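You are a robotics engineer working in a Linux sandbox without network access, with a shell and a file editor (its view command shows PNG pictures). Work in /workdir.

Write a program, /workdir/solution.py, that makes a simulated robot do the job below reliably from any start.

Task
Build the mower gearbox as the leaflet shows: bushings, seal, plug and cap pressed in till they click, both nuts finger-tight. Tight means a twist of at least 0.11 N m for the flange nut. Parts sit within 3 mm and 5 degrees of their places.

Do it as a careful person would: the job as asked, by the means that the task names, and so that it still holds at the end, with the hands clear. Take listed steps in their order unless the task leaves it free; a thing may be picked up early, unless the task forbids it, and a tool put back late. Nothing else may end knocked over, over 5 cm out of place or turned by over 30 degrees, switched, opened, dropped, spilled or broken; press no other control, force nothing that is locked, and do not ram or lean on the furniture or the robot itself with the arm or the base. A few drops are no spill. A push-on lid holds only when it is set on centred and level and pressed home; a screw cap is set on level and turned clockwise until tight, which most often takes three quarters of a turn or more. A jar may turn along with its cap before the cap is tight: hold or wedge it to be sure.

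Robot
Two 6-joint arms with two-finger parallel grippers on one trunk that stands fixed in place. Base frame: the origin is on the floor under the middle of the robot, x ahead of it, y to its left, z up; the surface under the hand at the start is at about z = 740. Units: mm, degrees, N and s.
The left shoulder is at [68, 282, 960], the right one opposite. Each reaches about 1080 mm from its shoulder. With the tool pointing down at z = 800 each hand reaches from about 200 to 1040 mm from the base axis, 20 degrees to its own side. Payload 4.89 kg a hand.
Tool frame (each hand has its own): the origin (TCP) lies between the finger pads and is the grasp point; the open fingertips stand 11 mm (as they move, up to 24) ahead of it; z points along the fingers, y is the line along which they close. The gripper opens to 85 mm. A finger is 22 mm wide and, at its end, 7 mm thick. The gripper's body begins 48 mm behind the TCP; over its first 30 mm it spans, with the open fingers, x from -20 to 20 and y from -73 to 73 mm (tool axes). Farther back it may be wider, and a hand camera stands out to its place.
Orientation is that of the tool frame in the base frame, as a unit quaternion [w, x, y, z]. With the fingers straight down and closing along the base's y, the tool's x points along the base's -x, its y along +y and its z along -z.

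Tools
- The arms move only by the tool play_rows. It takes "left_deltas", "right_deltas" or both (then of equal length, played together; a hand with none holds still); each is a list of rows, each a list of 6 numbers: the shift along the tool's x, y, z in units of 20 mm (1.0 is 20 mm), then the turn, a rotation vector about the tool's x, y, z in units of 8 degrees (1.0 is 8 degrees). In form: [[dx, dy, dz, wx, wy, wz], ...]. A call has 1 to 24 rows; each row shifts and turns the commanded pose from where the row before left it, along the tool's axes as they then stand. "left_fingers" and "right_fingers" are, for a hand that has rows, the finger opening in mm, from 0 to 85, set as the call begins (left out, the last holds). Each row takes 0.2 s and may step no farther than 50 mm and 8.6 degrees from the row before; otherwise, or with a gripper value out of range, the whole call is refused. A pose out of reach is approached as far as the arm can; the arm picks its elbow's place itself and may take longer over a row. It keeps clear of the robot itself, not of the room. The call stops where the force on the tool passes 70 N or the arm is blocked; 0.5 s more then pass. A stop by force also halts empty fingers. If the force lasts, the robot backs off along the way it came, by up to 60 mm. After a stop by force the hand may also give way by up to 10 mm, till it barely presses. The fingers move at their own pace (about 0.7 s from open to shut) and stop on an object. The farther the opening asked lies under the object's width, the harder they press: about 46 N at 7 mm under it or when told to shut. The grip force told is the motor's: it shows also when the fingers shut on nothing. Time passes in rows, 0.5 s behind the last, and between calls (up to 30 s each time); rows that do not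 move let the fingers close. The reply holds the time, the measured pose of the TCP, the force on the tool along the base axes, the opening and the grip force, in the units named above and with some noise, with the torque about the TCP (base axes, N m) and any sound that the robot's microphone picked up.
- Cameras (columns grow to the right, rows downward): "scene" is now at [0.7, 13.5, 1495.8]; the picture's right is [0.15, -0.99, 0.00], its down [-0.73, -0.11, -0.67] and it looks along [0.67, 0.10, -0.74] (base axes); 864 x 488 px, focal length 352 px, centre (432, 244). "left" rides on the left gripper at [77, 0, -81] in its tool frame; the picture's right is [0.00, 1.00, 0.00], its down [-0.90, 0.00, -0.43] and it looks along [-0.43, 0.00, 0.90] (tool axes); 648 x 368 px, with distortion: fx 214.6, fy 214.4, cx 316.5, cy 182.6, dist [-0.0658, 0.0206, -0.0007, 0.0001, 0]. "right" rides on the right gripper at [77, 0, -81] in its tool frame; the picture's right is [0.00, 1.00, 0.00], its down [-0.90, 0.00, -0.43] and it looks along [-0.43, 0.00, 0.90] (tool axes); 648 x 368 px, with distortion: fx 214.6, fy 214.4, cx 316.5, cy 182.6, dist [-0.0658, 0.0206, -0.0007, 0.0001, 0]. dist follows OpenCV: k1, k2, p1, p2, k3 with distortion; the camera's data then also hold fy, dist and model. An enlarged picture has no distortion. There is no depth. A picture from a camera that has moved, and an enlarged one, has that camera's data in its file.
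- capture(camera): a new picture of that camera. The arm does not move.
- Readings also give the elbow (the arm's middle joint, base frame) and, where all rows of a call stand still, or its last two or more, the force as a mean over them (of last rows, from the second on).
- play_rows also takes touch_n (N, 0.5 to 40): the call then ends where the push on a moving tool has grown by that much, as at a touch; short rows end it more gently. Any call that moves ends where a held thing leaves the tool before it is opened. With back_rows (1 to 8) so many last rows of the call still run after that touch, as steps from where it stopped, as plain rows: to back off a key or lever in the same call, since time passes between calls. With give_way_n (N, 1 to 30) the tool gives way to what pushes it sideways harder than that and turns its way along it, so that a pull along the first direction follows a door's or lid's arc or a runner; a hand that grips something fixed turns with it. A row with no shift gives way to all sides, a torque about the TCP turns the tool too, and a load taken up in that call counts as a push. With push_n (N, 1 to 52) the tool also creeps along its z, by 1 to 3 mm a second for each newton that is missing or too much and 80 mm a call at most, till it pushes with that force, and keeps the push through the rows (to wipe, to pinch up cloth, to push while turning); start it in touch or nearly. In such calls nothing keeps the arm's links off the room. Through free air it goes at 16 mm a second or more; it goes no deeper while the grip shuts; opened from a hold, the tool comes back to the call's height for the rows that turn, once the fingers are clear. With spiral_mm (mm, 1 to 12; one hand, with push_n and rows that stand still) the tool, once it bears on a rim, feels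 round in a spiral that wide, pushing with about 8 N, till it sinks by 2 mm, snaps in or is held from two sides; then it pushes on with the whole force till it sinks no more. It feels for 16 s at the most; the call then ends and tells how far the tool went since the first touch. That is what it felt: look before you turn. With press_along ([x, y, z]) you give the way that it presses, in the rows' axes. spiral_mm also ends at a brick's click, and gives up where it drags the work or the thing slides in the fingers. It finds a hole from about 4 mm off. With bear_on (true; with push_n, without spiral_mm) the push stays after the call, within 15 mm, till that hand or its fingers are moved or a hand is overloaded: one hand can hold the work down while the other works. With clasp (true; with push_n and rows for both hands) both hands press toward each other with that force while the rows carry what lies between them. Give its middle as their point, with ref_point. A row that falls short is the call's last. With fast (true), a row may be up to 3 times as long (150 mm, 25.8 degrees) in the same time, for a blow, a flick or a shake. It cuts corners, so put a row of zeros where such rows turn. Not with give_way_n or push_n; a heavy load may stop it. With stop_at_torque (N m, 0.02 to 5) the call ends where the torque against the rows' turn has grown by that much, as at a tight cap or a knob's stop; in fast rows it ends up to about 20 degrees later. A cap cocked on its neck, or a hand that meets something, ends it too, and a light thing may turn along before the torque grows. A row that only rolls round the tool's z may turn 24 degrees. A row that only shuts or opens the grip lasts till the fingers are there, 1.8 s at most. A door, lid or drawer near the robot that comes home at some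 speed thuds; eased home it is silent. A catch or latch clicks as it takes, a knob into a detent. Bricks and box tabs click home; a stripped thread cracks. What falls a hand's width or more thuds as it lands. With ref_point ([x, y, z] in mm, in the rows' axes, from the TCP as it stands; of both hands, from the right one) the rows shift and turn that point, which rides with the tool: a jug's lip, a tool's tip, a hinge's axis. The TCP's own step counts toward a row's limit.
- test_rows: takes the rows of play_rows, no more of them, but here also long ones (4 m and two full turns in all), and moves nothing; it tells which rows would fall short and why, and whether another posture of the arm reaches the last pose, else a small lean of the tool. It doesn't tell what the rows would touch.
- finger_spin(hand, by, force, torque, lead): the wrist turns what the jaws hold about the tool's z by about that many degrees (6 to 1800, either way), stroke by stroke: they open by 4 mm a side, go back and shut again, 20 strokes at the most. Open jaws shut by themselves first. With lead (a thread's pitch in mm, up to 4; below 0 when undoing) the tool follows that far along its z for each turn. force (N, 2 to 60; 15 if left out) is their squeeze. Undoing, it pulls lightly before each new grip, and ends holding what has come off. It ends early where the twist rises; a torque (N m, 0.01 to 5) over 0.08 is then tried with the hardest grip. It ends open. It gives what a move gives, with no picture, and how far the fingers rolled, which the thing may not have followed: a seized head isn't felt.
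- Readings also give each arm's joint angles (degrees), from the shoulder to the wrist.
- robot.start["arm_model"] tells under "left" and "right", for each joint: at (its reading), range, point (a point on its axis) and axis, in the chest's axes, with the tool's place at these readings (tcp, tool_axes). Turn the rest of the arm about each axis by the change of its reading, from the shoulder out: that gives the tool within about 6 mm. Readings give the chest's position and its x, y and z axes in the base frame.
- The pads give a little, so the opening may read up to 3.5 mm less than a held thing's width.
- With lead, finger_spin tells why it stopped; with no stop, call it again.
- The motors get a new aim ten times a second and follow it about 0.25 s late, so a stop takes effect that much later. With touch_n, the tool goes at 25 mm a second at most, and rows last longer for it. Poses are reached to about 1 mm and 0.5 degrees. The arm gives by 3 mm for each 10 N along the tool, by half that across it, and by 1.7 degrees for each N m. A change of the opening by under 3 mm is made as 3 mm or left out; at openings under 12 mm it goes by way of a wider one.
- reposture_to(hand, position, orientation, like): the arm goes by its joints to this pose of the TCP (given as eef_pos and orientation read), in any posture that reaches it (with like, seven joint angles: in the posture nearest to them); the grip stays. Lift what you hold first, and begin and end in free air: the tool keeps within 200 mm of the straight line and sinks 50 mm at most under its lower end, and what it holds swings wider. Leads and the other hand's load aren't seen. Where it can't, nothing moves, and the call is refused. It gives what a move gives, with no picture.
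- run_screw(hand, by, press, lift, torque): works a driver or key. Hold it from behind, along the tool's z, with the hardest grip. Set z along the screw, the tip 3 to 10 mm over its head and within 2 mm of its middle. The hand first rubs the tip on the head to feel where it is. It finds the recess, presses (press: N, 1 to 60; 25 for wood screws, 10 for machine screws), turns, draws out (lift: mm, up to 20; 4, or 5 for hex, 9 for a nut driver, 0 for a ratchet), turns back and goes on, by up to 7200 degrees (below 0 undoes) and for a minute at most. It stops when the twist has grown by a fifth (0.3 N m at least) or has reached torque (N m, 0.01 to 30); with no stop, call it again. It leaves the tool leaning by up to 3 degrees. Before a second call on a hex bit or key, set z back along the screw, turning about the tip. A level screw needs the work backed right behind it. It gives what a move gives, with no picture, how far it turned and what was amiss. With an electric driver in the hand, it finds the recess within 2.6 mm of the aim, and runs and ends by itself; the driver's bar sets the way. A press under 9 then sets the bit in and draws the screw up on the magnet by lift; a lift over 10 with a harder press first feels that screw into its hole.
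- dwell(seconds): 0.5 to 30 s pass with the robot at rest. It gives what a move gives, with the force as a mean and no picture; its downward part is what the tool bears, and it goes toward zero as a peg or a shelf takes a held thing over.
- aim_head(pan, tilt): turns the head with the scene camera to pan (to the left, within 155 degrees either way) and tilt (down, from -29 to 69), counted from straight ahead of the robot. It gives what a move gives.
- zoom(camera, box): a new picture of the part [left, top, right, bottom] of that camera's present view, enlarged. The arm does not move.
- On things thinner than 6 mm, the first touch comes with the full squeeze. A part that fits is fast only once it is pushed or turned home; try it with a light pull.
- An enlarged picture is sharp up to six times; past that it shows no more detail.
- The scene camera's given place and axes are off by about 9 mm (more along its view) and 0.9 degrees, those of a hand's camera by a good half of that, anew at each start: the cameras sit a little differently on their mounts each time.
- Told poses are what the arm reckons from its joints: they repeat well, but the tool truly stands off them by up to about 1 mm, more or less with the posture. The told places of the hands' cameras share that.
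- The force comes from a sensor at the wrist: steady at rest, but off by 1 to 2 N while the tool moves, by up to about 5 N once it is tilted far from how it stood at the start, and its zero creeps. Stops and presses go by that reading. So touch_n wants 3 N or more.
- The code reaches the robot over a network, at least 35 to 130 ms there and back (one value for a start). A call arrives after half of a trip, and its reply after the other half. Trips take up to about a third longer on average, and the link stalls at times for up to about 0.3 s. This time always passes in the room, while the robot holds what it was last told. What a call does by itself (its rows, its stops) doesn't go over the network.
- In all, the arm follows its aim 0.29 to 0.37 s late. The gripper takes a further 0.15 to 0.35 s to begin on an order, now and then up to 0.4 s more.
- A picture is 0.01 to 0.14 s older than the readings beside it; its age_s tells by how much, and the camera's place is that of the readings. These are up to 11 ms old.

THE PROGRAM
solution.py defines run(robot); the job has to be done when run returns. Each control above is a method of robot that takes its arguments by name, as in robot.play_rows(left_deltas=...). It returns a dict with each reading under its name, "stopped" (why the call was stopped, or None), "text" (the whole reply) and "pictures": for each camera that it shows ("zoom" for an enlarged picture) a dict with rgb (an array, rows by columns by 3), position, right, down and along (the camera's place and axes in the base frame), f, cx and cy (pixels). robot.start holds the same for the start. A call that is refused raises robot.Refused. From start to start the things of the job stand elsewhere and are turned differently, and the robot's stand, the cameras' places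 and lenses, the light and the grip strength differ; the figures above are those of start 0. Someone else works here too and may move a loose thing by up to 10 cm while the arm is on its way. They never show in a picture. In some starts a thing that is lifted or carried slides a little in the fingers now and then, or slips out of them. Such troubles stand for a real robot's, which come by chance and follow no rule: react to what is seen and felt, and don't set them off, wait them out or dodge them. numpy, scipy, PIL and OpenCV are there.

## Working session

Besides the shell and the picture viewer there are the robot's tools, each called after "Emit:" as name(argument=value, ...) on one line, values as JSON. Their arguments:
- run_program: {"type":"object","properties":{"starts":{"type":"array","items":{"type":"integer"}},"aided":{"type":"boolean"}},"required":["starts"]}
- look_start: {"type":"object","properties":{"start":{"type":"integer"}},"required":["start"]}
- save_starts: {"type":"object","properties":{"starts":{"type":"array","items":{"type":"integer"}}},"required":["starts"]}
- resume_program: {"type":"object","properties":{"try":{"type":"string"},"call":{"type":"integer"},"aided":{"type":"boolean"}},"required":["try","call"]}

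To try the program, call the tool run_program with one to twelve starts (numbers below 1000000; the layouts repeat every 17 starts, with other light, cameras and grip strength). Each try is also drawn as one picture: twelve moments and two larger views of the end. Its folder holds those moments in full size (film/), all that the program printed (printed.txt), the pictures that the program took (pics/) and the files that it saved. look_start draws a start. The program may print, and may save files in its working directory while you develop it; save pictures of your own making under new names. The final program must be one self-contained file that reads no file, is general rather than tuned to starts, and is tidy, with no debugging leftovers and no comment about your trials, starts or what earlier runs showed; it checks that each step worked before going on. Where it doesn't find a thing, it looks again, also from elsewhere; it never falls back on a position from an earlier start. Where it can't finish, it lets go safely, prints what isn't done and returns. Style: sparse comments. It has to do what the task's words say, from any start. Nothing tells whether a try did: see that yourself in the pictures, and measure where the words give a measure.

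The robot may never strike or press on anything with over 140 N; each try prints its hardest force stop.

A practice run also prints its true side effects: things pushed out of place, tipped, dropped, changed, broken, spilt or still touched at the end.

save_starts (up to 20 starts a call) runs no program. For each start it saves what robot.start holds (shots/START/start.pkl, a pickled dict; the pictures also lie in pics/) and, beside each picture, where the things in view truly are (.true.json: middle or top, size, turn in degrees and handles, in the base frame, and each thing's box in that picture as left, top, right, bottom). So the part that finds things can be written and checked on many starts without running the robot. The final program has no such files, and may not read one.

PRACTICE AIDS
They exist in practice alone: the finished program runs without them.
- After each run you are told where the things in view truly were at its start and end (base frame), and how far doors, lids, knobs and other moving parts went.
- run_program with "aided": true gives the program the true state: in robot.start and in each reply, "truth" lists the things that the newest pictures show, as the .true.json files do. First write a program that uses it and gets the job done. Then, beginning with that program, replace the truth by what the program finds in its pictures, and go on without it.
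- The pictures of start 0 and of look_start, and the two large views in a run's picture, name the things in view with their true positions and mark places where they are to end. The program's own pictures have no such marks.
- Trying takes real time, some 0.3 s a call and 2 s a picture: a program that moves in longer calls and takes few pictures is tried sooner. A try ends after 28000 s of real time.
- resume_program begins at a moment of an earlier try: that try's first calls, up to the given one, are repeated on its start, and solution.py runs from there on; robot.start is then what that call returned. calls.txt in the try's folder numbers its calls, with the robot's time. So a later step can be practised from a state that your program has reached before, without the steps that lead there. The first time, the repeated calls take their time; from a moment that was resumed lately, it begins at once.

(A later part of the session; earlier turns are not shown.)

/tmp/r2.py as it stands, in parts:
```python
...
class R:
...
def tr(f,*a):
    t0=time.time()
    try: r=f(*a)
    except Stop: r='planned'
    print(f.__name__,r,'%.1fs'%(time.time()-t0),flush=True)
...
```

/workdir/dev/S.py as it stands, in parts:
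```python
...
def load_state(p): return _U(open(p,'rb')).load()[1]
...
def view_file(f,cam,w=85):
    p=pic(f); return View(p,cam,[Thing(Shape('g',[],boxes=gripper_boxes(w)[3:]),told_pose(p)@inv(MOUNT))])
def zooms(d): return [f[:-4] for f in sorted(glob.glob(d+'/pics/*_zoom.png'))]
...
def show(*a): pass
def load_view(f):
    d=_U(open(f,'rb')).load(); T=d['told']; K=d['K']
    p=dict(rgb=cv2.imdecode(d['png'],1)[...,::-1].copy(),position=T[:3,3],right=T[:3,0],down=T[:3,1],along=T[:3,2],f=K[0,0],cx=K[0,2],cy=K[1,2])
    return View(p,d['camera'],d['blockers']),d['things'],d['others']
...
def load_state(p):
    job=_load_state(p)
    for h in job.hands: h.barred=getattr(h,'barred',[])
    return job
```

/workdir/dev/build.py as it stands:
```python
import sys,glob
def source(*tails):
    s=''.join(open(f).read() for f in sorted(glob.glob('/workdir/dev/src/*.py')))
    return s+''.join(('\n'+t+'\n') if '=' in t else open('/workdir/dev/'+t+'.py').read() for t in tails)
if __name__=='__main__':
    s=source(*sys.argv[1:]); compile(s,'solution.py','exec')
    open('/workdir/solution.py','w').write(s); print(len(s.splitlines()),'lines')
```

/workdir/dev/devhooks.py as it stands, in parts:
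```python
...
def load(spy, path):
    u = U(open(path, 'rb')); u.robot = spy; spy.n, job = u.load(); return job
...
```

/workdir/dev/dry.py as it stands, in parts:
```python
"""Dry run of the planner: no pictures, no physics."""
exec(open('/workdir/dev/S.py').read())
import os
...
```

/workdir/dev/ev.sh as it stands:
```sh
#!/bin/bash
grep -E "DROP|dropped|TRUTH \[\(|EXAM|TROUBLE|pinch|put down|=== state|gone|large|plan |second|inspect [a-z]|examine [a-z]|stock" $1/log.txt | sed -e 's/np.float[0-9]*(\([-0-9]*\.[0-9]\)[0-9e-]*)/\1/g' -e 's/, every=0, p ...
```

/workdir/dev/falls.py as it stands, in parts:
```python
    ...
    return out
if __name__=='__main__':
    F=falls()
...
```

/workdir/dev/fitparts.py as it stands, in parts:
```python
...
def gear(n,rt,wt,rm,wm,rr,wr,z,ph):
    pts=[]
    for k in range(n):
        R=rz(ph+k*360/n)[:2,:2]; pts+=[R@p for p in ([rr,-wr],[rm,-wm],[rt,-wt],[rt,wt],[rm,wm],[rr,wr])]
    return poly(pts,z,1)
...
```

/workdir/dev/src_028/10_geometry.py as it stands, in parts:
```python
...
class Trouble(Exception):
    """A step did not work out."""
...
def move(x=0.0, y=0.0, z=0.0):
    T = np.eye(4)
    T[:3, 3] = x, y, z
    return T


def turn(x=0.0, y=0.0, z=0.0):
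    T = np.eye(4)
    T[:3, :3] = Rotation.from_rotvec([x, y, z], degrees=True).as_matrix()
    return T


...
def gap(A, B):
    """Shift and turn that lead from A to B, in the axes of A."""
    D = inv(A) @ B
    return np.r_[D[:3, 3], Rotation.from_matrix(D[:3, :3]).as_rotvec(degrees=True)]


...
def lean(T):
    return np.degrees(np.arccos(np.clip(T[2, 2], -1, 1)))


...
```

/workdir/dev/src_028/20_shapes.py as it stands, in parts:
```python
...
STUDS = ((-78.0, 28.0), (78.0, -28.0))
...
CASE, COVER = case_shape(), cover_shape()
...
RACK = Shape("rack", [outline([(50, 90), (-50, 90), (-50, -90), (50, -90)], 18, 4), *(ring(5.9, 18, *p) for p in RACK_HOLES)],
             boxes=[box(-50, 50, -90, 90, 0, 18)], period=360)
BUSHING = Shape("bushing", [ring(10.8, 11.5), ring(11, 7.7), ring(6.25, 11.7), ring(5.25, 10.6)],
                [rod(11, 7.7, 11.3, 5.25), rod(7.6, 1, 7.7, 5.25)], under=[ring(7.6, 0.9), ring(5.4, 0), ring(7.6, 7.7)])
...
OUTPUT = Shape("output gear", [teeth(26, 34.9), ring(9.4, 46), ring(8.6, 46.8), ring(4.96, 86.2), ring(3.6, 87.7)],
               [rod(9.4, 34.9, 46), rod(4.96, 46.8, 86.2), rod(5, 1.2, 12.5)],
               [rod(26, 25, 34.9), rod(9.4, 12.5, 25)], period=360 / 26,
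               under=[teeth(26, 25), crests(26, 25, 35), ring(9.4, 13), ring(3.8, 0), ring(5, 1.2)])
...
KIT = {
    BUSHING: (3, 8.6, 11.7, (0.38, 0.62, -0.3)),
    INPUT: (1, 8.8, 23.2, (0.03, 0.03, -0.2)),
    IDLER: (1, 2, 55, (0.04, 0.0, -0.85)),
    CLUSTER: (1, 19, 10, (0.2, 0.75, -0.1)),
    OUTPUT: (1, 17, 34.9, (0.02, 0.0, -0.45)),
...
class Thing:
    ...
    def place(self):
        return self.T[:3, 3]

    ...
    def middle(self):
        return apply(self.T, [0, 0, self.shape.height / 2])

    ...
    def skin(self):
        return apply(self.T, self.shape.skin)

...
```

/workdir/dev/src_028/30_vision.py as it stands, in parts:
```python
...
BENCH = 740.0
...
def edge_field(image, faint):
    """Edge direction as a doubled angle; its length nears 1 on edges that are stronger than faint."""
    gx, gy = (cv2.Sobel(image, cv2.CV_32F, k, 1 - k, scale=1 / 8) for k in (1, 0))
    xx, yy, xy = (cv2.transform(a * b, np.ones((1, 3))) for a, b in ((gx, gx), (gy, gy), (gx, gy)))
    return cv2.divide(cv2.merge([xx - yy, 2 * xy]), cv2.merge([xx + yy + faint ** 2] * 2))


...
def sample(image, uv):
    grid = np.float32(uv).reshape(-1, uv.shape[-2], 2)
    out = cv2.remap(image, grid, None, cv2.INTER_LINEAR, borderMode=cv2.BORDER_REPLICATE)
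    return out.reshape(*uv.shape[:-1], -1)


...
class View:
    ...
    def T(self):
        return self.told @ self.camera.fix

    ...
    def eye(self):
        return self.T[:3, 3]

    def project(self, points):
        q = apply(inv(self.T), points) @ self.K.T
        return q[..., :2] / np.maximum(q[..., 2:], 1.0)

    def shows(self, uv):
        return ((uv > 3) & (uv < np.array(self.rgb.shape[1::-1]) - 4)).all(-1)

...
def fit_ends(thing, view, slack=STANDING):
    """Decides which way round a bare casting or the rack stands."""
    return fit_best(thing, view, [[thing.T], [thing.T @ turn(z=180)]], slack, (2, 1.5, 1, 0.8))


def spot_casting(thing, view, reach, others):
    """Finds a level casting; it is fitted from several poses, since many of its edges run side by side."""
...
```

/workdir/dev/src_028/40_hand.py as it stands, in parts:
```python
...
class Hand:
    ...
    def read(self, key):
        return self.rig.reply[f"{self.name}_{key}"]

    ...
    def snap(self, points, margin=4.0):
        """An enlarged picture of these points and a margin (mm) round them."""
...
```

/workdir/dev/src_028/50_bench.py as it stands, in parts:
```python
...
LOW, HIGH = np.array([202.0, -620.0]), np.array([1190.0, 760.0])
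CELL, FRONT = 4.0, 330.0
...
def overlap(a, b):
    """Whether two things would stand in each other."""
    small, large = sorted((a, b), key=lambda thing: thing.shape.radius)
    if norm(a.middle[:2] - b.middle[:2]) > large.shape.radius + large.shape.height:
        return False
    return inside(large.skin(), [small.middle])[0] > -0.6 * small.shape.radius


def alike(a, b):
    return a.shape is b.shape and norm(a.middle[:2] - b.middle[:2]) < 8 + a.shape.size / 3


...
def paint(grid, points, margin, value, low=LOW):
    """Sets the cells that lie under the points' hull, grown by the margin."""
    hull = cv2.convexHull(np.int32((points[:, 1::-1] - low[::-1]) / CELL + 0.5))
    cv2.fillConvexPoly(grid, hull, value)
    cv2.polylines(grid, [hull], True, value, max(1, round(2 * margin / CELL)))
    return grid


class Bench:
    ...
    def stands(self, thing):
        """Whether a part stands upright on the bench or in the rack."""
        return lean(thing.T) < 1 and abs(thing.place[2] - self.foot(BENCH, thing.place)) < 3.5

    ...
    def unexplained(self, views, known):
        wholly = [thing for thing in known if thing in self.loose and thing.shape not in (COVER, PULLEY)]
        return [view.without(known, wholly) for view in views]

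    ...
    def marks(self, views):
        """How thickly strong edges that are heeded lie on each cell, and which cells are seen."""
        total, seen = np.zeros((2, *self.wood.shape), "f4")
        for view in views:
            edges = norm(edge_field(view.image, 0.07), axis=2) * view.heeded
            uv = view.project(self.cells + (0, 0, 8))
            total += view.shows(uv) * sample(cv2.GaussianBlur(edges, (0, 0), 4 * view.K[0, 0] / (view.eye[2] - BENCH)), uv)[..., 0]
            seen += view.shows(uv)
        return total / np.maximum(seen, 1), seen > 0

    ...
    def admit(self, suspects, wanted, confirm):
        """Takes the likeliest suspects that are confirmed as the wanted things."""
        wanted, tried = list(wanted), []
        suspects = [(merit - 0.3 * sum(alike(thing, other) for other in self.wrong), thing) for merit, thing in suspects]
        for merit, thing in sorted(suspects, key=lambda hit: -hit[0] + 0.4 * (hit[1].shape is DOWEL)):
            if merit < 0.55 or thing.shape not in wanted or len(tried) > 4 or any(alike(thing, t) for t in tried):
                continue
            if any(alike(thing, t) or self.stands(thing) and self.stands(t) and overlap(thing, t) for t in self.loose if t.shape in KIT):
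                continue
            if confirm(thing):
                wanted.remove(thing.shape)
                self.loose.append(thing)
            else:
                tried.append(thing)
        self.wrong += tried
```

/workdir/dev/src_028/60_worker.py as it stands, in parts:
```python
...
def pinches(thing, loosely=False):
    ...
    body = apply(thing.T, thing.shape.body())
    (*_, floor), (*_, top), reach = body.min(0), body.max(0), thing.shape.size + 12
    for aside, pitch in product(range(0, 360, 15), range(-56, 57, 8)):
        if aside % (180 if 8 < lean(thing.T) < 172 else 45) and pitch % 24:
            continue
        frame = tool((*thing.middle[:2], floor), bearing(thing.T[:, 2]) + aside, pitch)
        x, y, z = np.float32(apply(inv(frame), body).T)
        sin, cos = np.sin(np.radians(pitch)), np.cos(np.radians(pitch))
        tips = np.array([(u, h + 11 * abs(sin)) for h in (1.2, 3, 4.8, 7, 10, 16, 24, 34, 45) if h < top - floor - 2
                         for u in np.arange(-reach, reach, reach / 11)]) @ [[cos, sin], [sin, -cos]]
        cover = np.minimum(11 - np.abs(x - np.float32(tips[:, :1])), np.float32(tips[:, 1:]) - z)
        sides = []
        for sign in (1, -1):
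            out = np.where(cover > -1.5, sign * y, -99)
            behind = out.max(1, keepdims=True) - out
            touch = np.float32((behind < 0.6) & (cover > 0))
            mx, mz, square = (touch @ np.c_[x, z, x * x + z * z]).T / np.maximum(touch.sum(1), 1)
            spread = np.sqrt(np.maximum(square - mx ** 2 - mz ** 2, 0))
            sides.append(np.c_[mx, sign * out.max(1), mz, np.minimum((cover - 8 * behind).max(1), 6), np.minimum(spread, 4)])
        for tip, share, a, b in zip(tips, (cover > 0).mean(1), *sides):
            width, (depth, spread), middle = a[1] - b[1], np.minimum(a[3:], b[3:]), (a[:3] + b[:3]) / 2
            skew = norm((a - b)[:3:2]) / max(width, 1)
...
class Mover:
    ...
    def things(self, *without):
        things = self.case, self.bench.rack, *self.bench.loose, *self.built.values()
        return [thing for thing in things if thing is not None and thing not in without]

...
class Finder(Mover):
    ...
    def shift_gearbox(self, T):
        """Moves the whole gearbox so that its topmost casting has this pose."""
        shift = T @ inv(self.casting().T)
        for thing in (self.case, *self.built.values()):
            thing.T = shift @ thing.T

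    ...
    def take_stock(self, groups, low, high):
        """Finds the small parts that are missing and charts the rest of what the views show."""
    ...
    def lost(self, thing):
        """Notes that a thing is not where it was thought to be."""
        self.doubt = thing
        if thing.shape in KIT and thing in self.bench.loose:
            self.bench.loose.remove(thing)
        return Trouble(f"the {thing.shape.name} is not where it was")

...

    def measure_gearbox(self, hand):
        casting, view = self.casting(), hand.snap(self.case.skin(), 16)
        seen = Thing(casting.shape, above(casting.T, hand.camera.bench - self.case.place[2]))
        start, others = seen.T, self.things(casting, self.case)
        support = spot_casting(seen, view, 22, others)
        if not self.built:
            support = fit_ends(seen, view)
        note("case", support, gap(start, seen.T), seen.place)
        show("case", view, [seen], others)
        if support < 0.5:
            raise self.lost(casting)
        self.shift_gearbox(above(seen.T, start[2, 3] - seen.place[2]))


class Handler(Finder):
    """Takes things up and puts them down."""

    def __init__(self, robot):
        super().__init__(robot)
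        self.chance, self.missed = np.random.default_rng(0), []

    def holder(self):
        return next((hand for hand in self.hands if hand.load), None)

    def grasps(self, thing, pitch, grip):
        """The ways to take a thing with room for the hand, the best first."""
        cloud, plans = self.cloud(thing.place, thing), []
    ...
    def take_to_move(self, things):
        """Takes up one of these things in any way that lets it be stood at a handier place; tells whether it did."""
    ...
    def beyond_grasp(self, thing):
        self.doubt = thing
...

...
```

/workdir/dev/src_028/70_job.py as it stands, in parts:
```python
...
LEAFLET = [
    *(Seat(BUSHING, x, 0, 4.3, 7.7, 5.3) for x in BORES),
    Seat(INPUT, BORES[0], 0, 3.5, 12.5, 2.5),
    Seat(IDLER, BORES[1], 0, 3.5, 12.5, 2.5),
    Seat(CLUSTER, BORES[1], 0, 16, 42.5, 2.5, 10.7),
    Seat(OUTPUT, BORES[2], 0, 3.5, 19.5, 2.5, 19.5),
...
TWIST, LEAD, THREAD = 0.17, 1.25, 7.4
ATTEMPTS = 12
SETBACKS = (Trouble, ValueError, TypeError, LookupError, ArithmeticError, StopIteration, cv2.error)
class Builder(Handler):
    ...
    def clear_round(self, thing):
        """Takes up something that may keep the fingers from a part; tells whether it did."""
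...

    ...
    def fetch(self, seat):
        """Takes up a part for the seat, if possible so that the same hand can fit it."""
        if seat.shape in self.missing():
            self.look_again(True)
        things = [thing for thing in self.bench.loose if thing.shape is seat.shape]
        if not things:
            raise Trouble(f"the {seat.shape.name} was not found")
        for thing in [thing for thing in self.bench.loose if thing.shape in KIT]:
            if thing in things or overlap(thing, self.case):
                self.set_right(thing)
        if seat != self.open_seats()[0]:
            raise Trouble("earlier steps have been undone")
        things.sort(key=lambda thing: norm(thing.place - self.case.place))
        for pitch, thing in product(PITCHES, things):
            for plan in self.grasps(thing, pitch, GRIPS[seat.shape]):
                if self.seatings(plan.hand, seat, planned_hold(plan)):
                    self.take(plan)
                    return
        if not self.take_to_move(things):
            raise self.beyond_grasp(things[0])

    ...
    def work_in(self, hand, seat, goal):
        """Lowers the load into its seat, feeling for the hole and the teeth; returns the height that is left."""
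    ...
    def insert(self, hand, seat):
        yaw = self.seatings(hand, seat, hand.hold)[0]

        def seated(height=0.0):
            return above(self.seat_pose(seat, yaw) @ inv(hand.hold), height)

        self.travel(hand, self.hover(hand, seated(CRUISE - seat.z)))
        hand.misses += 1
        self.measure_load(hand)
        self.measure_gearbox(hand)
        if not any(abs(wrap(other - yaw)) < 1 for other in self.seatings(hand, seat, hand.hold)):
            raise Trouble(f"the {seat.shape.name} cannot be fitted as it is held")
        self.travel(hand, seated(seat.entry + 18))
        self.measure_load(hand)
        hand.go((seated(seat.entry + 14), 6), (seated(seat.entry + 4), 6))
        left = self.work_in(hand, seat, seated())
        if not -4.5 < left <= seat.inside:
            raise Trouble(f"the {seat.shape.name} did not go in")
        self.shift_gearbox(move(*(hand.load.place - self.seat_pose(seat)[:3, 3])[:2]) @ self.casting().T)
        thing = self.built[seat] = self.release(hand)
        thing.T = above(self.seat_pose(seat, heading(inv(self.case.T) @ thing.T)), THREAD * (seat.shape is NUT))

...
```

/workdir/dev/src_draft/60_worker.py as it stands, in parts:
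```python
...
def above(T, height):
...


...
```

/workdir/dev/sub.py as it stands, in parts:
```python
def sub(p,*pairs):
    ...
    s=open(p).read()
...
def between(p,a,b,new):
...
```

```bash
cd /workdir; cat > /tmp/r13.py <<'E'
exec(open('/workdir/dev/S.py').read())
import os
def note(*a): pass
looks=pickle.load(open('/tmp/looks.pkl','rb')); SH={s.name:s for s in KIT}
def zoomfiles(d):
    ns=[int(l.split()[0]) for l in open(d+'/calls.txt') if 'zoom' in l and l[0].isdigit()]
    return dict(zip(ns,sorted(zooms(d),key=lambda f:int(f.split('/')[-1].split('_')[0]))))
def setup(look):
    d,state,zs,(name,pos)=look; job=load_state(f'{d}/state_{state}.pkl'); Z=zoomfiles(d); B=job.bench; sh=SH[name]
    views=[view_file(Z[n],job.hands[h].camera,30) for n,h in zs]
    same=[t for t in B.loose if t.shape is sh]
    L=open(d+'/log.txt').read().split('=== state '+state+' ')[1]
    import re
    m=re.search(r'plan '+name+r' .*\[(.*?)\]',L.split('=== state')[0]); 
    p=np.array(m[1].split(),float) if m else pos
    if same: B.loose.remove(min(same,key=lambda t:norm(t.place[:2]-p[:2])))
    return job,views,sh,pos
def variant(kind):
    def marks(self,views):
        total, seen = np.zeros((2, *self.wood.shape), "f4")
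        for view in views:
            s=view.K[0, 0] / (view.eye[2] - BENCH); G=lambda a,mm: cv2.GaussianBlur(a,(0,0),mm*s)
            if kind=='old': e=G(norm(edge_field(view.image,0.07),axis=2)*view.heeded,4)
            elif kind[0]=='b': e=G(norm(edge_field(view.image-cv2.GaussianBlur(view.image,(0,0),float(kind[1])),float(kind[3:])),axis=2)*view.heeded,4)
            elif kind[0]=='c':
                f=edge_field(view.image,0.07)*view.heeded[...,None]; e=G(norm(f,axis=2),4); e=e-float(kind[2:])*norm(G(f,float(kind[1])),axis=2)
            uv = view.project(self.cells + (0, 0, 8))
            total += view.shows(uv) * sample(np.float32(e), uv)[..., 0]; seen += view.shows(uv)
        return total / np.maximum(seen, 1), seen > 0
    return marks
def peaks(heat,n=14):
    heat=heat.copy(); out=[]
    for _ in range(n):
        c=np.unravel_index(heat.argmax(),heat.shape); out.append((float(heat[c]),LOW+CELL*np.array(c))); cv2.circle(heat,tuple(map(int,c[::-1])),5,0,-1)
    return out
if __name__=='__main__':
    part=int(sys.argv[1]); kinds=sys.argv[2:]
    for k,look in enumerate(looks):
        if k%2!=part or (k and look[0]==looks[k-1][0] and look[1]==looks[k-1][1] and norm(look[3][1]-looks[k-1][3][1])<5 and len(look[2])==len(looks[k-1][2])): continue
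        try: job,views,sh,pos=setup(look)
        except Exception as e: print(k,'skip',repr(e)); continue
        B=job.bench; d=look[0]; j0=load_state(d+'/state_-1.pkl'); z=sorted(zooms(d),key=lambda f:int(f.split('/')[-1].split('_')[0]))
        first=j0.bench.unexplained([view_file(f,j0.hands[i%2].camera) for i,f in enumerate(z[:20])],j0.things()); un=B.unexplained(views,job.things()); row=[]
        for kind in kinds:
            M=variant(kind); m,seen=M(B,first); cl=0.8*cv2.dilate(np.float32(np.where(seen,m,0.5)),np.ones((5,5)))
            for t in j0.things():
                if t.shape in (CASE,COVER): paint(cl,t.skin(),16,0)
            cl[j0.bench.clutter==1]=1
            P=peaks(M(B,un)[0]-cl); near=[norm(p-pos[:2])<sh.size+10 for h,p in P]
            t=max([h for (h,p),n in zip(P,near) if n],default=0); fa=[h for (h,p),n in zip(P,near) if not n]
            row.append('%.2f/%.2f r%-2d'%(t,fa[0],sum(h>t for h in fa)))
        print('%2d %s %-2s %-12s %2d'%(k,d[-12:],look[1],sh.name,len(views)),' | '.join(row),flush=True)
E
(timeout 570 python3 /tmp/r13.py 0 old b2_0.04 c4_0.7 c7_1.0 > /tmp/o0.txt 2>&1 & timeout 570 python3 /tmp/r13.py 1 old b2_0.04 c4_0.7 c7_1.0 > /tmp/o1.txt 2>&1; wait); sort -n /tmp/o0.txt /tmp/o1.txt
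```

```text
                                                                                    ~~~~~^^^^^^^^^^
                                                                                    ~~~~~^^^^^^^^^^
                            ~^^^^^^^^^
                            ~^^^^^^^^^
    M=variant(kind); m,seen=M(B,first); cl=0.8*cv2.dilate(np.float32(np.where(seen,m,0.5)),np.ones((5,5)))
    M=variant(kind); m,seen=M(B,first); cl=0.8*cv2.dilate(np.float32(np.where(seen,m,0.5)),np.ones((5,5)))
    f=edge_field(view.image,0.07)*view.heeded[...,None]; e=G(norm(f,axis=2),4); e=e-float(kind[2:])*norm(G(f,float(kind[1])),axis=2)
    f=edge_field(view.image,0.07)*view.heeded[...,None]; e=G(norm(f,axis=2),4); e=e-float(kind[2:])*norm(G(f,float(kind[1])),axis=2)
  File "/tmp/r13.py", line 26, in marks
  File "/tmp/r13.py", line 26, in marks
  File "/tmp/r13.py", line 45, in <module>
  File "/tmp/r13.py", line 45, in <module>
Traceback (most recent call last):
Traceback (most recent call last):
ValueError: could not convert string to float: '_0.7'
ValueError: could not convert string to float: '_0.7'
```

```bash
cd /workdir; sed -i 's/float(kind\[2:\])/float(kind[3:])/' /tmp/r13.py; (timeout 570 python3 /tmp/r13.py 0 old b2_0.04 c4_0.7 c7_1.0 > /tmp/o0.txt 2>&1 & timeout 570 python3 /tmp/r13.py 1 old b2_0.04 c4_0.7 c7_1.0 > /tmp/o1.txt 2>&1; wait); sort -n /tmp/o0.txt /tmp/o1.txt
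```

```text
 0 /026_start77 1  dowel pin    20 0.00/0.68 r14 | 0.00/0.71 r14 | 0.00/0.60 r14 | 0.00/0.59 r14
 1 /026_start77 12 vent plug    20 0.59/0.59 r1  | 0.42/0.41 r0  | 0.48/0.35 r0  | 0.49/0.34 r0 
 2 /026_start78 12 vent plug    20 0.51/0.40 r0  | 0.56/0.48 r0  | 0.41/0.40 r0  | 0.45/0.39 r0 
 3 /026_start78 12 vent plug    20 0.52/0.72 r1  | 0.60/0.83 r1  | 0.43/0.46 r2  | 0.46/0.56 r1 
 4 /026_start79 10 flange nut   20 0.70/0.70 r0  | 0.66/0.72 r1  | 0.55/0.65 r2  | 0.60/0.58 r0 
11 /026_start81 12 vent plug    20 0.43/0.65 r2  | 0.39/0.66 r6  | 0.45/0.52 r1  | 0.48/0.52 r1 
12 /026_start81 12 vent plug    20 0.53/0.69 r1  | 0.42/0.56 r1  | 0.46/0.53 r1  | 0.45/0.56 r1 
13 /026_start82 10 flange nut   20 0.57/0.70 r1  | 0.56/0.72 r1  | 0.48/0.62 r1  | 0.49/0.63 r1 
18 /026_start84 12 vent plug    20 0.56/0.68 r4  | 0.63/0.68 r1  | 0.44/0.62 r3  | 0.50/0.55 r1 
19 /026_start85 12 vent plug    20 0.52/0.76 r3  | 0.41/0.83 r4  | 0.45/0.61 r3  | 0.44/0.57 r4 
20 /026_start86 10 flange nut   20 0.66/0.55 r0  | 0.71/0.70 r0  | 0.54/0.52 r0  | 0.60/0.52 r0 
21 /026_start87 5  cluster gear 20 0.72/0.43 r0  | 0.79/0.47 r0  | 0.55/0.35 r0  | 0.57/0.35 r0 
22 /026_start88 12 vent plug    20 0.35/0.52 r5  | 0.44/0.69 r1  | 0.27/0.52 r6  | 0.31/0.51 r2 
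23 027_start100 2  bushing      20 0.73/0.54 r0  | 0.78/0.58 r0  | 0.56/0.48 r0  | 0.52/0.44 r0 
24 027_start100 2  dowel pin    20 0.57/0.62 r1  | 0.61/0.70 r3  | 0.36/0.60 r3  | 0.31/0.55 r5 
25 027_start100 11 flange nut   20 0.65/0.74 r1  | 0.67/0.81 r1  | 0.55/0.47 r0  | 0.57/0.54 r0 
26 027_start100 13 oil seal     20 0.61/0.52 r0  | 0.68/0.58 r0  | 0.47/0.48 r1  | 0.50/0.46 r0 
27 /027_start89 3  input shaft  20 0.50/0.71 r12 | 0.52/0.73 r2  | 0.36/0.61 r2  | 0.37/0.51 r2 
29 /027_start91 2  bushing      20 0.47/0.67 r4  | 0.57/0.70 r5  | 0.33/0.63 r10 | 0.45/0.56 r4 
30 /027_start91 7  dowel pin    20 0.61/0.50 r0  | 0.62/0.59 r0  | 0.40/0.52 r2  | 0.29/0.48 r5 
31 /027_start94 1  bushing      20 0.62/0.72 r3  | 0.52/0.78 r5  | 0.48/0.59 r4  | 0.53/0.66 r3 
33 /027_start94 1  bushing      20 0.65/0.71 r2  | 0.70/0.78 r2  | 0.51/0.60 r3  | 0.53/0.65 r4 
34 /027_start94 1  bushing      20 0.65/0.63 r0  | 0.56/0.70 r2  | 0.54/0.61 r2  | 0.57/0.60 r1 
35 /027_start95 1  bushing      20 0.70/0.63 r0  | 0.77/0.69 r0  | 0.62/0.54 r0  | 0.69/0.58 r0 
36 /027_start95 12 vent plug    20 0.62/0.53 r0  | 0.42/0.62 r3  | 0.50/0.44 r0  | 0.59/0.43 r0 
37 /027_start96 6  output gear  20 0.62/0.69 r2  | 0.63/0.70 r2  | 0.46/0.60 r4  | 0.43/0.55 r4 
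38 028_start103 0  bushing       2 0.52/0.52 r0  | 0.51/0.56 r1  | 0.46/0.50 r1  | 0.47/0.50 r1 
39 028_start103 0  bushing       2 0.77/0.63 r0  | 0.79/0.63 r0  | 0.64/0.53 r0  | 0.67/0.57 r0 
40 028_start103 0  bushing      20 0.65/0.64 r0  | 0.75/0.68 r0  | 0.58/0.57 r0  | 0.60/0.50 r0 
41 028_start103 0  bushing       2 0.64/0.71 r1  | 0.69/0.73 r1  | 0.61/0.61 r1  | 0.66/0.68 r1 
42 028_start103 0  bushing      20 0.67/0.66 r0  | 0.70/0.68 r0  | 0.55/0.53 r0  | 0.58/0.52 r0 
44 028_start105 0  bushing       2 0.52/0.67 r2  | 0.57/0.47 r0  | 0.46/0.33 r0  | 0.49/0.38 r0 
45 028_start105 0  bushing      20 0.49/0.65 r4  | 0.55/0.39 r0  | 0.44/0.27 r0  | 0.45/0.29 r0 
46 028_start106 2  bushing       2 0.67/0.56 r0  | 0.77/0.60 r0  | 0.59/0.43 r0  | 0.61/0.42 r0 
47 028_start108 5  cluster gear  2 0.74/0.33 r0  | 0.81/0.28 r0  | 0.69/0.39 r0  | 0.71/0.50 r0 
48 028_start108 7  dowel pin     2 0.68/0.49 r0  | 0.73/0.37 r0  | 0.47/0.27 r0  | 0.41/0.35 r0 
49 028_start108 13 oil seal      2 0.63/0.47 r0  | 0.73/0.47 r0  | 0.52/0.34 r0  | 0.53/0.34 r0 
50 028_start110 2  bushing       2 0.69/0.73 r1  | 0.73/0.80 r1  | 0.55/0.44 r0  | 0.58/0.47 r0 
```

```bash
cd /workdir; cat > /tmp/e30.py <<'E'
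exec(open('/workdir/dev/sub.py').read())
sub('50_bench.py',
('''def alike(a, b):''','''def clash(a, b):
    """Whether two upright parts would stand in each other, seeing that a low one fits under a gear."""
    need = max(p[2] + q[2] for p, q in product(a.shape.tubes, b.shape.tubes) if p[3] < q[4] and q[3] < p[4])
    return norm(a.place[:2] - b.place[:2]) < need - 4


def alike(a, b):'''),
('''        """How thickly strong edges that are heeded lie on each cell, and which cells are seen."""''',
 '''        """How thickly sharp edges that are heeded lie on each cell, and which cells are seen."""'''),
('''            edges = norm(edge_field(view.image, 0.07), axis=2) * view.heeded''',
 '''            edges = norm(edge_field(view.image - cv2.GaussianBlur(view.image, (0, 0), 2), 0.04), axis=2) * view.heeded'''),
('''        wanted, tried = list(wanted), []
''','''        wanted, tried, excludes = list(wanted), [], overlap if self.clutter is None else clash
'''),
('''            if any(alike(thing, t) or self.stands(thing) and self.stands(t) and overlap(thing, t) for t in self.loose if t.shape in KIT):
''','''            parts = [t for t in self.loose if t.shape in KIT]
            if any(alike(thing, t) or self.stands(thing) and self.stands(t) and excludes(thing, t) for t in parts):
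'''))
sub('60_worker.py',
('for h in (1.2, 3, 4.8, 7, 10, 16, 24, 34, 45) if','for h in (1.2, 3, 4.3, 5.5, 7.5, 10, 16, 24, 34, 45) if'),
('out = np.where(cover > -1.5, sign * y, -99)','out = np.where(cover > -1, sign * y, -99)'))
between('60_worker.py','    def measure_gearbox(self, hand):','class Handler(Finder):','''    def measure_gearbox(self, hand):
        """Measures where the gearbox stands, once more if it has moved; it may turn along with a tight nut."""
        for _ in range(3):
            casting, view = self.casting(), hand.snap(self.case.skin(), 16)
            start, others = above(casting.T, hand.camera.bench - self.case.place[2]), self.things(casting, self.case)

            def fitted(angle, reach):
                thing = Thing(casting.shape, start @ turn(z=angle))
                return spot_casting(thing, view, reach, others), thing

            support, seen = fitted(0, 22)
            if support < 0.68 or norm(gap(start, seen.T)) > 5:
                support, seen = max((support, seen), *(fitted(a, 55) for a in range(-39, 40, 13)), key=lambda hit: hit[0])
            if not self.built:
                support = fit_ends(seen, view)
            note("case", support, gap(start, seen.T), seen.place)
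            show("case", view, [seen], others)
            if support < 0.5:
                break
            self.shift_gearbox(above(seen.T, start[2, 3] - seen.place[2]))
            if norm(gap(start, seen.T)) < 5:
                return
        raise self.lost(casting)


''')
sub('70_job.py',
('''        if not self.take_to_move(things):
            raise self.beyond_grasp(things[0])''','''        if not (self.take_to_move(things) or self.clear_round(things[0])):
            raise self.beyond_grasp(things[0])'''),
('''        left = self.work_in(hand, seat, seated())
''','''        if hand.read("ft_force")[2] > 10:
            self.doubt = self.casting()
            raise Trouble(f"something is in the way of the {seat.shape.name}")
        left = self.work_in(hand, seat, seated())
'''),
('ATTEMPTS = 12','ATTEMPTS = 16'))
E
cat dev/sub.py; python3 /tmp/e30.py; diff -r dev/src dev/src_028 | head -20; grep -n -A3 "raise self.lost(casting)" dev/src/60_worker.py
```

```text
def sub(p,*pairs):
    p='/workdir/dev/src/'+p if '/' not in p else p
    s=open(p).read()
    for a,b in pairs:
        assert s.count(a)==1,(p,a,s.count(a)); s=s.replace(a,b)
    open(p,'w').write(s)
def between(p,a,b,new):
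    p='/workdir/dev/src/'+p if '/' not in p else p
    s=open(p).read(); assert s.count(a)==1,(p,a,s.count(a)); i=s.index(a); j=s.index(b,i+1) if b else len(s)
    open(p,'w').write(s[:i]+new+s[j:])
diff -r dev/src/50_bench.py dev/src_028/50_bench.py
60,65d59
< def clash(a, b):
<     """Whether two upright parts would stand in each other, seeing that a low one fits under a gear."""
<     need = max(p[2] + q[2] for p, q in product(a.shape.tubes, b.shape.tubes) if p[3] < q[4] and q[3] < p[4])
<     return norm(a.place[:2] - b.place[:2]) < need - 4
< 
< 
220c214
<         """How thickly sharp edges that are heeded lie on each cell, and which cells are seen."""
---
>         """How thickly strong edges that are heeded lie on each cell, and which cells are seen."""
223c217
<             edges = norm(edge_field(view.image - cv2.GaussianBlur(view.image, (0, 0), 2), 0.04), axis=2) * view.heeded
---
>             edges = norm(edge_field(view.image, 0.07), axis=2) * view.heeded
253c247
<         wanted, tried, excludes = list(wanted), [], overlap if self.clutter is None else clash
---
>         wanted, tried = list(wanted), []
413:        raise self.lost(casting)
414-
415-
416-class Handler(Finder):
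```

```bash
cd /workdir; cat > /tmp/r14.py <<'E'
exec(open('/tmp/r2.py').read().split("if __name__")[0])
import random
rng=np.random.default_rng(int(sys.argv[1])); N=[]
def note(*a): N.append(a)
def trial(f,perturb,true=None):
    v,things,others=load_view(f); seen=things[0]
    job=Builder(R(0)); hand=job.hands[0]; hand.camera=v.camera; hand.snap=lambda *a:v
    if seen.shape is COVER: job.case=Thing(CASE,above(seen.T,-24)); job.built={0:Thing(COVER,seen.T.copy())}
    else: job.case=Thing(CASE,seen.T.copy())
    job.bench.rack=next(t for t in others if t.shape is RACK)
    for k,t in enumerate(others):
        if t.shape in KIT and norm(t.place[:2]-seen.place[:2])<90 and t.place[2]>742.5: job.built[k+1]=t
    true=seen.T.copy() if true is None else true
    job.shift_gearbox(perturb(true)); t0=time.time(); N.clear()
    try: job.measure_gearbox(hand); r=gap(true,job.casting().T)
    except Trouble as e: r=np.full(6,np.nan)
    return r,[round(n[1],2) for n in N],time.time()-t0
if sys.argv[1]=='0':
    f='/workdir/runs/028_start110/v/110_case.pkl'; true=move(643.04,174.86,764.5)@turn(z=-15)
    print('110',trial(f,lambda T:move(634.54,159.77,764.5)@turn(z=-2.7),true))
fs=[]
for f in sorted(glob.glob('/workdir/runs/028_start10[1-9]/v/*_case.pkl')):
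    if int(f.split('/')[-1][:3])>80: fs.append(f)
random.seed(int(sys.argv[1])); random.shuffle(fs); n=0
for f in fs:
    if load_view(f)[1][0].shape is not COVER: continue
    s=STUDS[rng.integers(2)]; a=rng.uniform(4,32)
    r,sup,t=trial(f,lambda T:T@move(*s)@turn(z=a)@move(*-np.array(s)))
    print(f[-28:],'%.0f'%a,r[[0,1,5]],sup,'%.1fs'%t,flush=True); n+=1
    if n>=16: break
E
(timeout 570 python3 /tmp/r14.py 0 > /tmp/o0.txt 2>&1 & timeout 570 python3 /tmp/r14.py 1 > /tmp/o1.txt 2>&1; wait); cat /tmp/o0.txt /tmp/o1.txt
```

```text
110 (array([-0.29, -0.28, -0.  ,  0.  , -0.  ,  0.47]), [0.74, 0.73], 5.1870269775390625)
/028_start101/v/089_case.pkl 12 [-0.   -0.01  0.01] [0.8, 0.81] 5.1s
/028_start106/v/123_case.pkl 5 [ 0.01 -0.   -0.  ] [0.73, 0.79] 5.8s
/028_start104/v/099_case.pkl 27 [ 0.   -0.01 -0.01] [0.72, 0.8] 5.6s
/028_start104/v/121_case.pkl 30 [-0.47 -0.02  0.  ] [0.5, 0.67] 10.1s
/028_start103/v/173_case.pkl 24 [nan nan nan] [0.48] 5.3s
/028_start106/v/107_case.pkl 19 [-0.01  0.   -0.  ] [0.72, 0.85] 5.5s
/028_start101/v/117_case.pkl 27 [0.13 0.   0.01] [0.54, 0.88] 5.9s
/028_start103/v/133_case.pkl 4 [ 0.01 -0.    0.01] [0.77, 0.79] 5.0s
/028_start102/v/101_case.pkl 5 [ 0.    0.   -0.01] [0.78, 0.82] 5.4s
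/028_start106/v/117_case.pkl 24 [nan nan nan] [0.43] 5.3s
/028_start102/v/083_case.pkl 28 [0. 0. 0.] [0.73, 0.76] 5.0s
/028_start106/v/099_case.pkl 19 [ 0.01 -0.   -0.01] [0.75, 0.81] 5.1s
/028_start107/v/104_case.pkl 16 [-0.  0.  0.] [0.76, 0.84] 5.0s
/028_start108/v/140_case.pkl 5 [-0.02  0.   -0.01] [0.72, 0.81] 5.4s
/028_start107/v/114_case.pkl 23 [0.02 0.01 0.05] [0.52, 0.81] 5.4s
/028_start104/v/113_case.pkl 22 [ 0.01 -0.01 -0.01] [0.65, 0.7] 5.4s
/028_start108/v/094_case.pkl 31 [-0.  0. -0.] [0.76, 0.8] 5.1s
/028_start109/v/103_case.pkl 8 [-0.  0. -0.] [0.73, 0.89] 5.6s
/028_start102/v/095_case.pkl 13 [0.   0.04 0.08] [0.8, 0.85] 5.5s
/028_start101/v/103_case.pkl 16 [ 0.  0. -0.] [0.68, 0.78] 5.7s
/028_start109/v/083_case.pkl 15 [ 0.02 -0.05 -0.05] [0.83, 0.85] 4.9s
/028_start107/v/092_case.pkl 19 [0. 0. 0.] [0.85, 0.84] 4.9s
/028_start109/v/109_case.pkl 25 [-0. -0. -0.] [0.68, 0.82] 5.5s
/028_start101/v/109_case.pkl 19 [ 0.01 -0.   -0.  ] [0.78, 0.89] 5.5s
/028_start101/v/095_case.pkl 26 [-0.  0. -0.] [0.77, 0.82] 5.5s
/028_start103/v/173_case.pkl 12 [ 0.17 -0.01  0.03] [0.64, 0.75] 5.7s
/028_start107/v/120_case.pkl 8 [0.14 0.01 0.01] [0.67, 0.84] 5.5s
/028_start109/v/117_case.pkl 15 [ 0.09 -0.01 -0.01] [0.56, 0.8] 5.4s
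/028_start107/v/098_case.pkl 11 [-0.    0.01  0.  ] [0.8, 0.85] 5.1s
/028_start109/v/095_case.pkl 25 [-0.  0.  0.] [0.82, 0.85] 5.3s
/028_start104/v/081_case.pkl 18 [ 0.01 -0.    0.  ] [0.8, 0.84] 4.7s
/028_start108/v/132_case.pkl 31 [ 0. -0.  0.] [0.68, 0.81] 5.4s
```

```bash
cd /workdir; python3 - <<'E'
exec(open('/workdir/dev/sub.py').read())
sub('60_worker.py',('''            if support < 0.5:
                break
            self.shift_gearbox(above(seen.T, start[2, 3] - seen.place[2]))
            if norm(gap(start, seen.T)) < 5:''','''            if support < 0.4:
                break
            self.shift_gearbox(above(seen.T, start[2, 3] - seen.place[2]))
            if support > 0.5 and norm(gap(start, seen.T)) < 5:'''))
E
cat > /tmp/r15.py <<'E'
exec(open('/tmp/r13.py').read().split("if __name__")[0])
exec(open('/tmp/r2.py').read().split("if __name__")[0].split('\n',1)[1])
def note(*a):
    if a[0]!='stray': print('    ',*[round(x,2) if isinstance(x,float) else x for x in a])
def fresh(d,o):
    job=Builder(R(int(d.split('start')[1]))); job.case,job.built,job.done,job.bench=o.case,o.built,o.done,o.bench
    for h,g in zip(job.hands,o.hands): h.camera=g.camera
    job.travel=stop; return job
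o,views,sh,pos=setup(looks[44]); job=fresh(looks[44][0],o)
def ex(t): print('examine',t.middle,lean(t.T)); return norm(t.middle[:2]-pos[:2])<5
job.examine=ex
job.take_stock([views],np.array([728-220,178-220.]),np.array([728+220,178+220.]))
b=job.bench.loose[-1]; print(b.shape.name,b.place); job.bench.loose=[t for t in job.bench.loose if t.shape is not BUSHING or t is b]
gear=next(t for t in job.bench.loose if t.shape is OUTPUT)
for dist in (29.5,24,19,16.5):
  for ang in (152,60,-30):
    b.T=move(*gear.place[:2]+dist*turn(z=ang)[:2,0],740); print(dist,ang,clash(b,gear),end=' '); tr(job.fetch,LEAFLET[0])
E
timeout 500 python3 /tmp/r15.py 2>&1 | sed -e 's/np.float[0-9]*(\([-0-9]*\.[0-9]\)[0-9e-]*)/\1/g' | cut -c1-200
```

```text
examine [772.2   94.66 746.3 ] 5.598568198963992e-06
     stock [('bushing', [655.0, 447.0, 740.0]), ('bushing', [734.0, 434.0, 740.0]), ('bushing', [772.0, 95.0, 740.0])] of 1
bushing [772.2   94.66 740.45]
29.5 152 False Traceback (most recent call last):
  File "/tmp/_sol.py", line 760, in call
    reply = getattr(self.robot, control)(**arguments)
            ~~~~~~~^^^^^^^^^^^^^^^^^^^^^
AttributeError: 'R' object has no attribute 'play_rows'

During handling of the above exception, another exception occurred:

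Traceback (most recent call last):
  File "/tmp/r15.py", line 17, in <module>
    b.T=move(*gear.place[:2]+dist*turn(z=ang)[:2,0],740); print(dist,ang,clash(b,gear),end=' '); tr(job.fetch,LEAFLET[0])
                                                                                                 ~~^^^^^^^^^^^^^^^^^^^^^^
  File "<string>", line 18, in tr
  File "/tmp/_sol.py", line 2016, in fetch
    self.look_again(True)
    ~~~~~~~~~~~~~~~^^^^^^
  File "/tmp/_sol.py", line 1554, in look_again
    groups, low, high = self.scan(), LOW, HIGH
                        ~~~~~~~~~^^
  File "/tmp/_sol.py", line 1421, in scan
    self.park(hand)
    ~~~~~~~~~^^^^^^
  File "/tmp/_sol.py", line 1378, in park
    hand.go(*self.route(hand, self.home(hand)))
    ~~~~~~~^^^^^^^^^^^^^^^^^^^^^^^^^^^^^^^^^^^^
  File "/tmp/_sol.py", line 892, in go
    self.rig.go({self: path}, fingers)
    ~~~~~~~~~~~^^^^^^^^^^^^^^^^^^^^^^^
  File "/tmp/_sol.py", line 788, in go
    stopped = self.play({hand: hand.rows([*path, None]) for hand, path in paths.items()}, fingers)
  File "/tmp/_sol.py", line 781, in play
    stopped = self.call("play_rows", **arguments)["stopped"]
              ~~~~~~~~~^^^^^^^^^^^^^^^^^^^^^^^^^^
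  File "/tmp/_sol.py", line 761, in call
    except self.robot.Refused as refusal:
           ^^^^^^^^^^^^^^^^^^
AttributeError: 'R' object has no attribute 'Refused'
```

```bash
cd /workdir; sed -i 's/^gear=next/job.missing=lambda:[]\ngear=next/' /tmp/r15.py; timeout 500 python3 /tmp/r15.py 2>&1 | sed -e 's/np.float[0-9]*(\([-0-9]*\.[0-9]\)[0-9e-]*)/\1/g' | cut -c1-200
```

```text
examine [772.2   94.66 746.3 ] 5.598568198963992e-06
     stock [('bushing', [655.0, 447.0, 740.0]), ('bushing', [734.0, 434.0, 740.0]), ('bushing', [772.0, 95.0, 740.0])] of 1
bushing [772.2   94.66 740.45]
29.5 152 False      pinch bushing left 3.88 0.0 Grip(tip=9.4, width=21.9, every=0, phase=0, x=-0.2, y=0.1, squeeze=10) 37.990032 0.0
fetch planned 9.1s
29.5 60 False      pinch bushing left 2.99 24.0 Grip(tip=9.4, width=21.9, every=0, phase=0, x=-0.0, y=0.0, squeeze=10) 37.98704 0.24
fetch planned 8.1s
29.5 -30 False      pinch bushing left 2.85 0.0 Grip(tip=9.5, width=21.9, every=0, phase=0, x=0.2, y=-0.1, squeeze=10) 37.990032 0.0
fetch planned 8.9s
24 152 False      pinch bushing left 1.15 24.0 Grip(tip=10.0, width=21.9, every=0, phase=0, x=-0.7, y=0.4, squeeze=10) 37.990032 0.24
fetch planned 11.3s
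24 60 False      pinch bushing left -0.94 24.0 Grip(tip=10.0, width=21.9, every=0, phase=0, x=0.2, y=0.5, squeeze=10) 37.98704 0.24
fetch planned 10.1s
24 -30 False      plan output gear left 12.76 348.46 0 27.9 [798.    82.47 739.69]
fetch planned 10.8s
19 152 False      plan output gear left 12.76 348.46 0 27.9 [798.    82.47 739.69]
fetch planned 12.1s
19 60 False      plan output gear left 12.76 348.46 0 27.9 [798.    82.47 739.69]
fetch planned 11.0s
19 -30 False      plan output gear left 12.76 348.46 0 27.9 [798.    82.47 739.69]
fetch planned 11.7s
16.5 152 False      plan output gear left 12.76 348.46 0 27.9 [798.    82.47 739.69]
fetch planned 12.5s
16.5 60 False      plan output gear left 12.76 348.46 0 27.9 [798.    82.47 739.69]
fetch planned 11.4s
16.5 -30 False      plan output gear left 12.76 348.46 0 27.9 [798.    82.47 739.69]
fetch planned 12.1s
```

```bash
cd /workdir; ls; ls dev dev/src; wc -l dev/src/*; ls runs | tail -20
```

```text
dev
pics
runs
shots
solution.py
start0
dev:
S.py
build.py
devhooks.py
dry.py
ev.sh
falls.py
fitcase.py
fitparts.py
ins.py
lf.sh
lg.sh
lib0.py
meas.py
mos.py
src
src_019
src_021
src_023
src_026
src_027
src_028
src_draft
src_tmp
sub.py
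tail_drop.py
tail_inject.py
tail_nasty.py
tail_phys.py
tail_run.py
tail_survey.py
tail_x.py
vs.py

dev/src:
10_geometry.py
20_shapes.py
30_vision.py
40_hand.py
50_bench.py
60_worker.py
70_job.py
    82 dev/src/10_geometry.py
   274 dev/src/20_shapes.py
   383 dev/src/30_vision.py
   216 dev/src/40_hand.py
   266 dev/src/50_bench.py
   678 dev/src/60_worker.py
   370 dev/src/70_job.py
  2269 total
027_start92
027_start93
027_start94
027_start95
027_start96
027_start97
027_start98
027_start99
028_start101
028_start102
028_start103
028_start104
028_start105
028_start106
028_start107
028_start108
028_start109
028_start110
028_start111
028_start112
```

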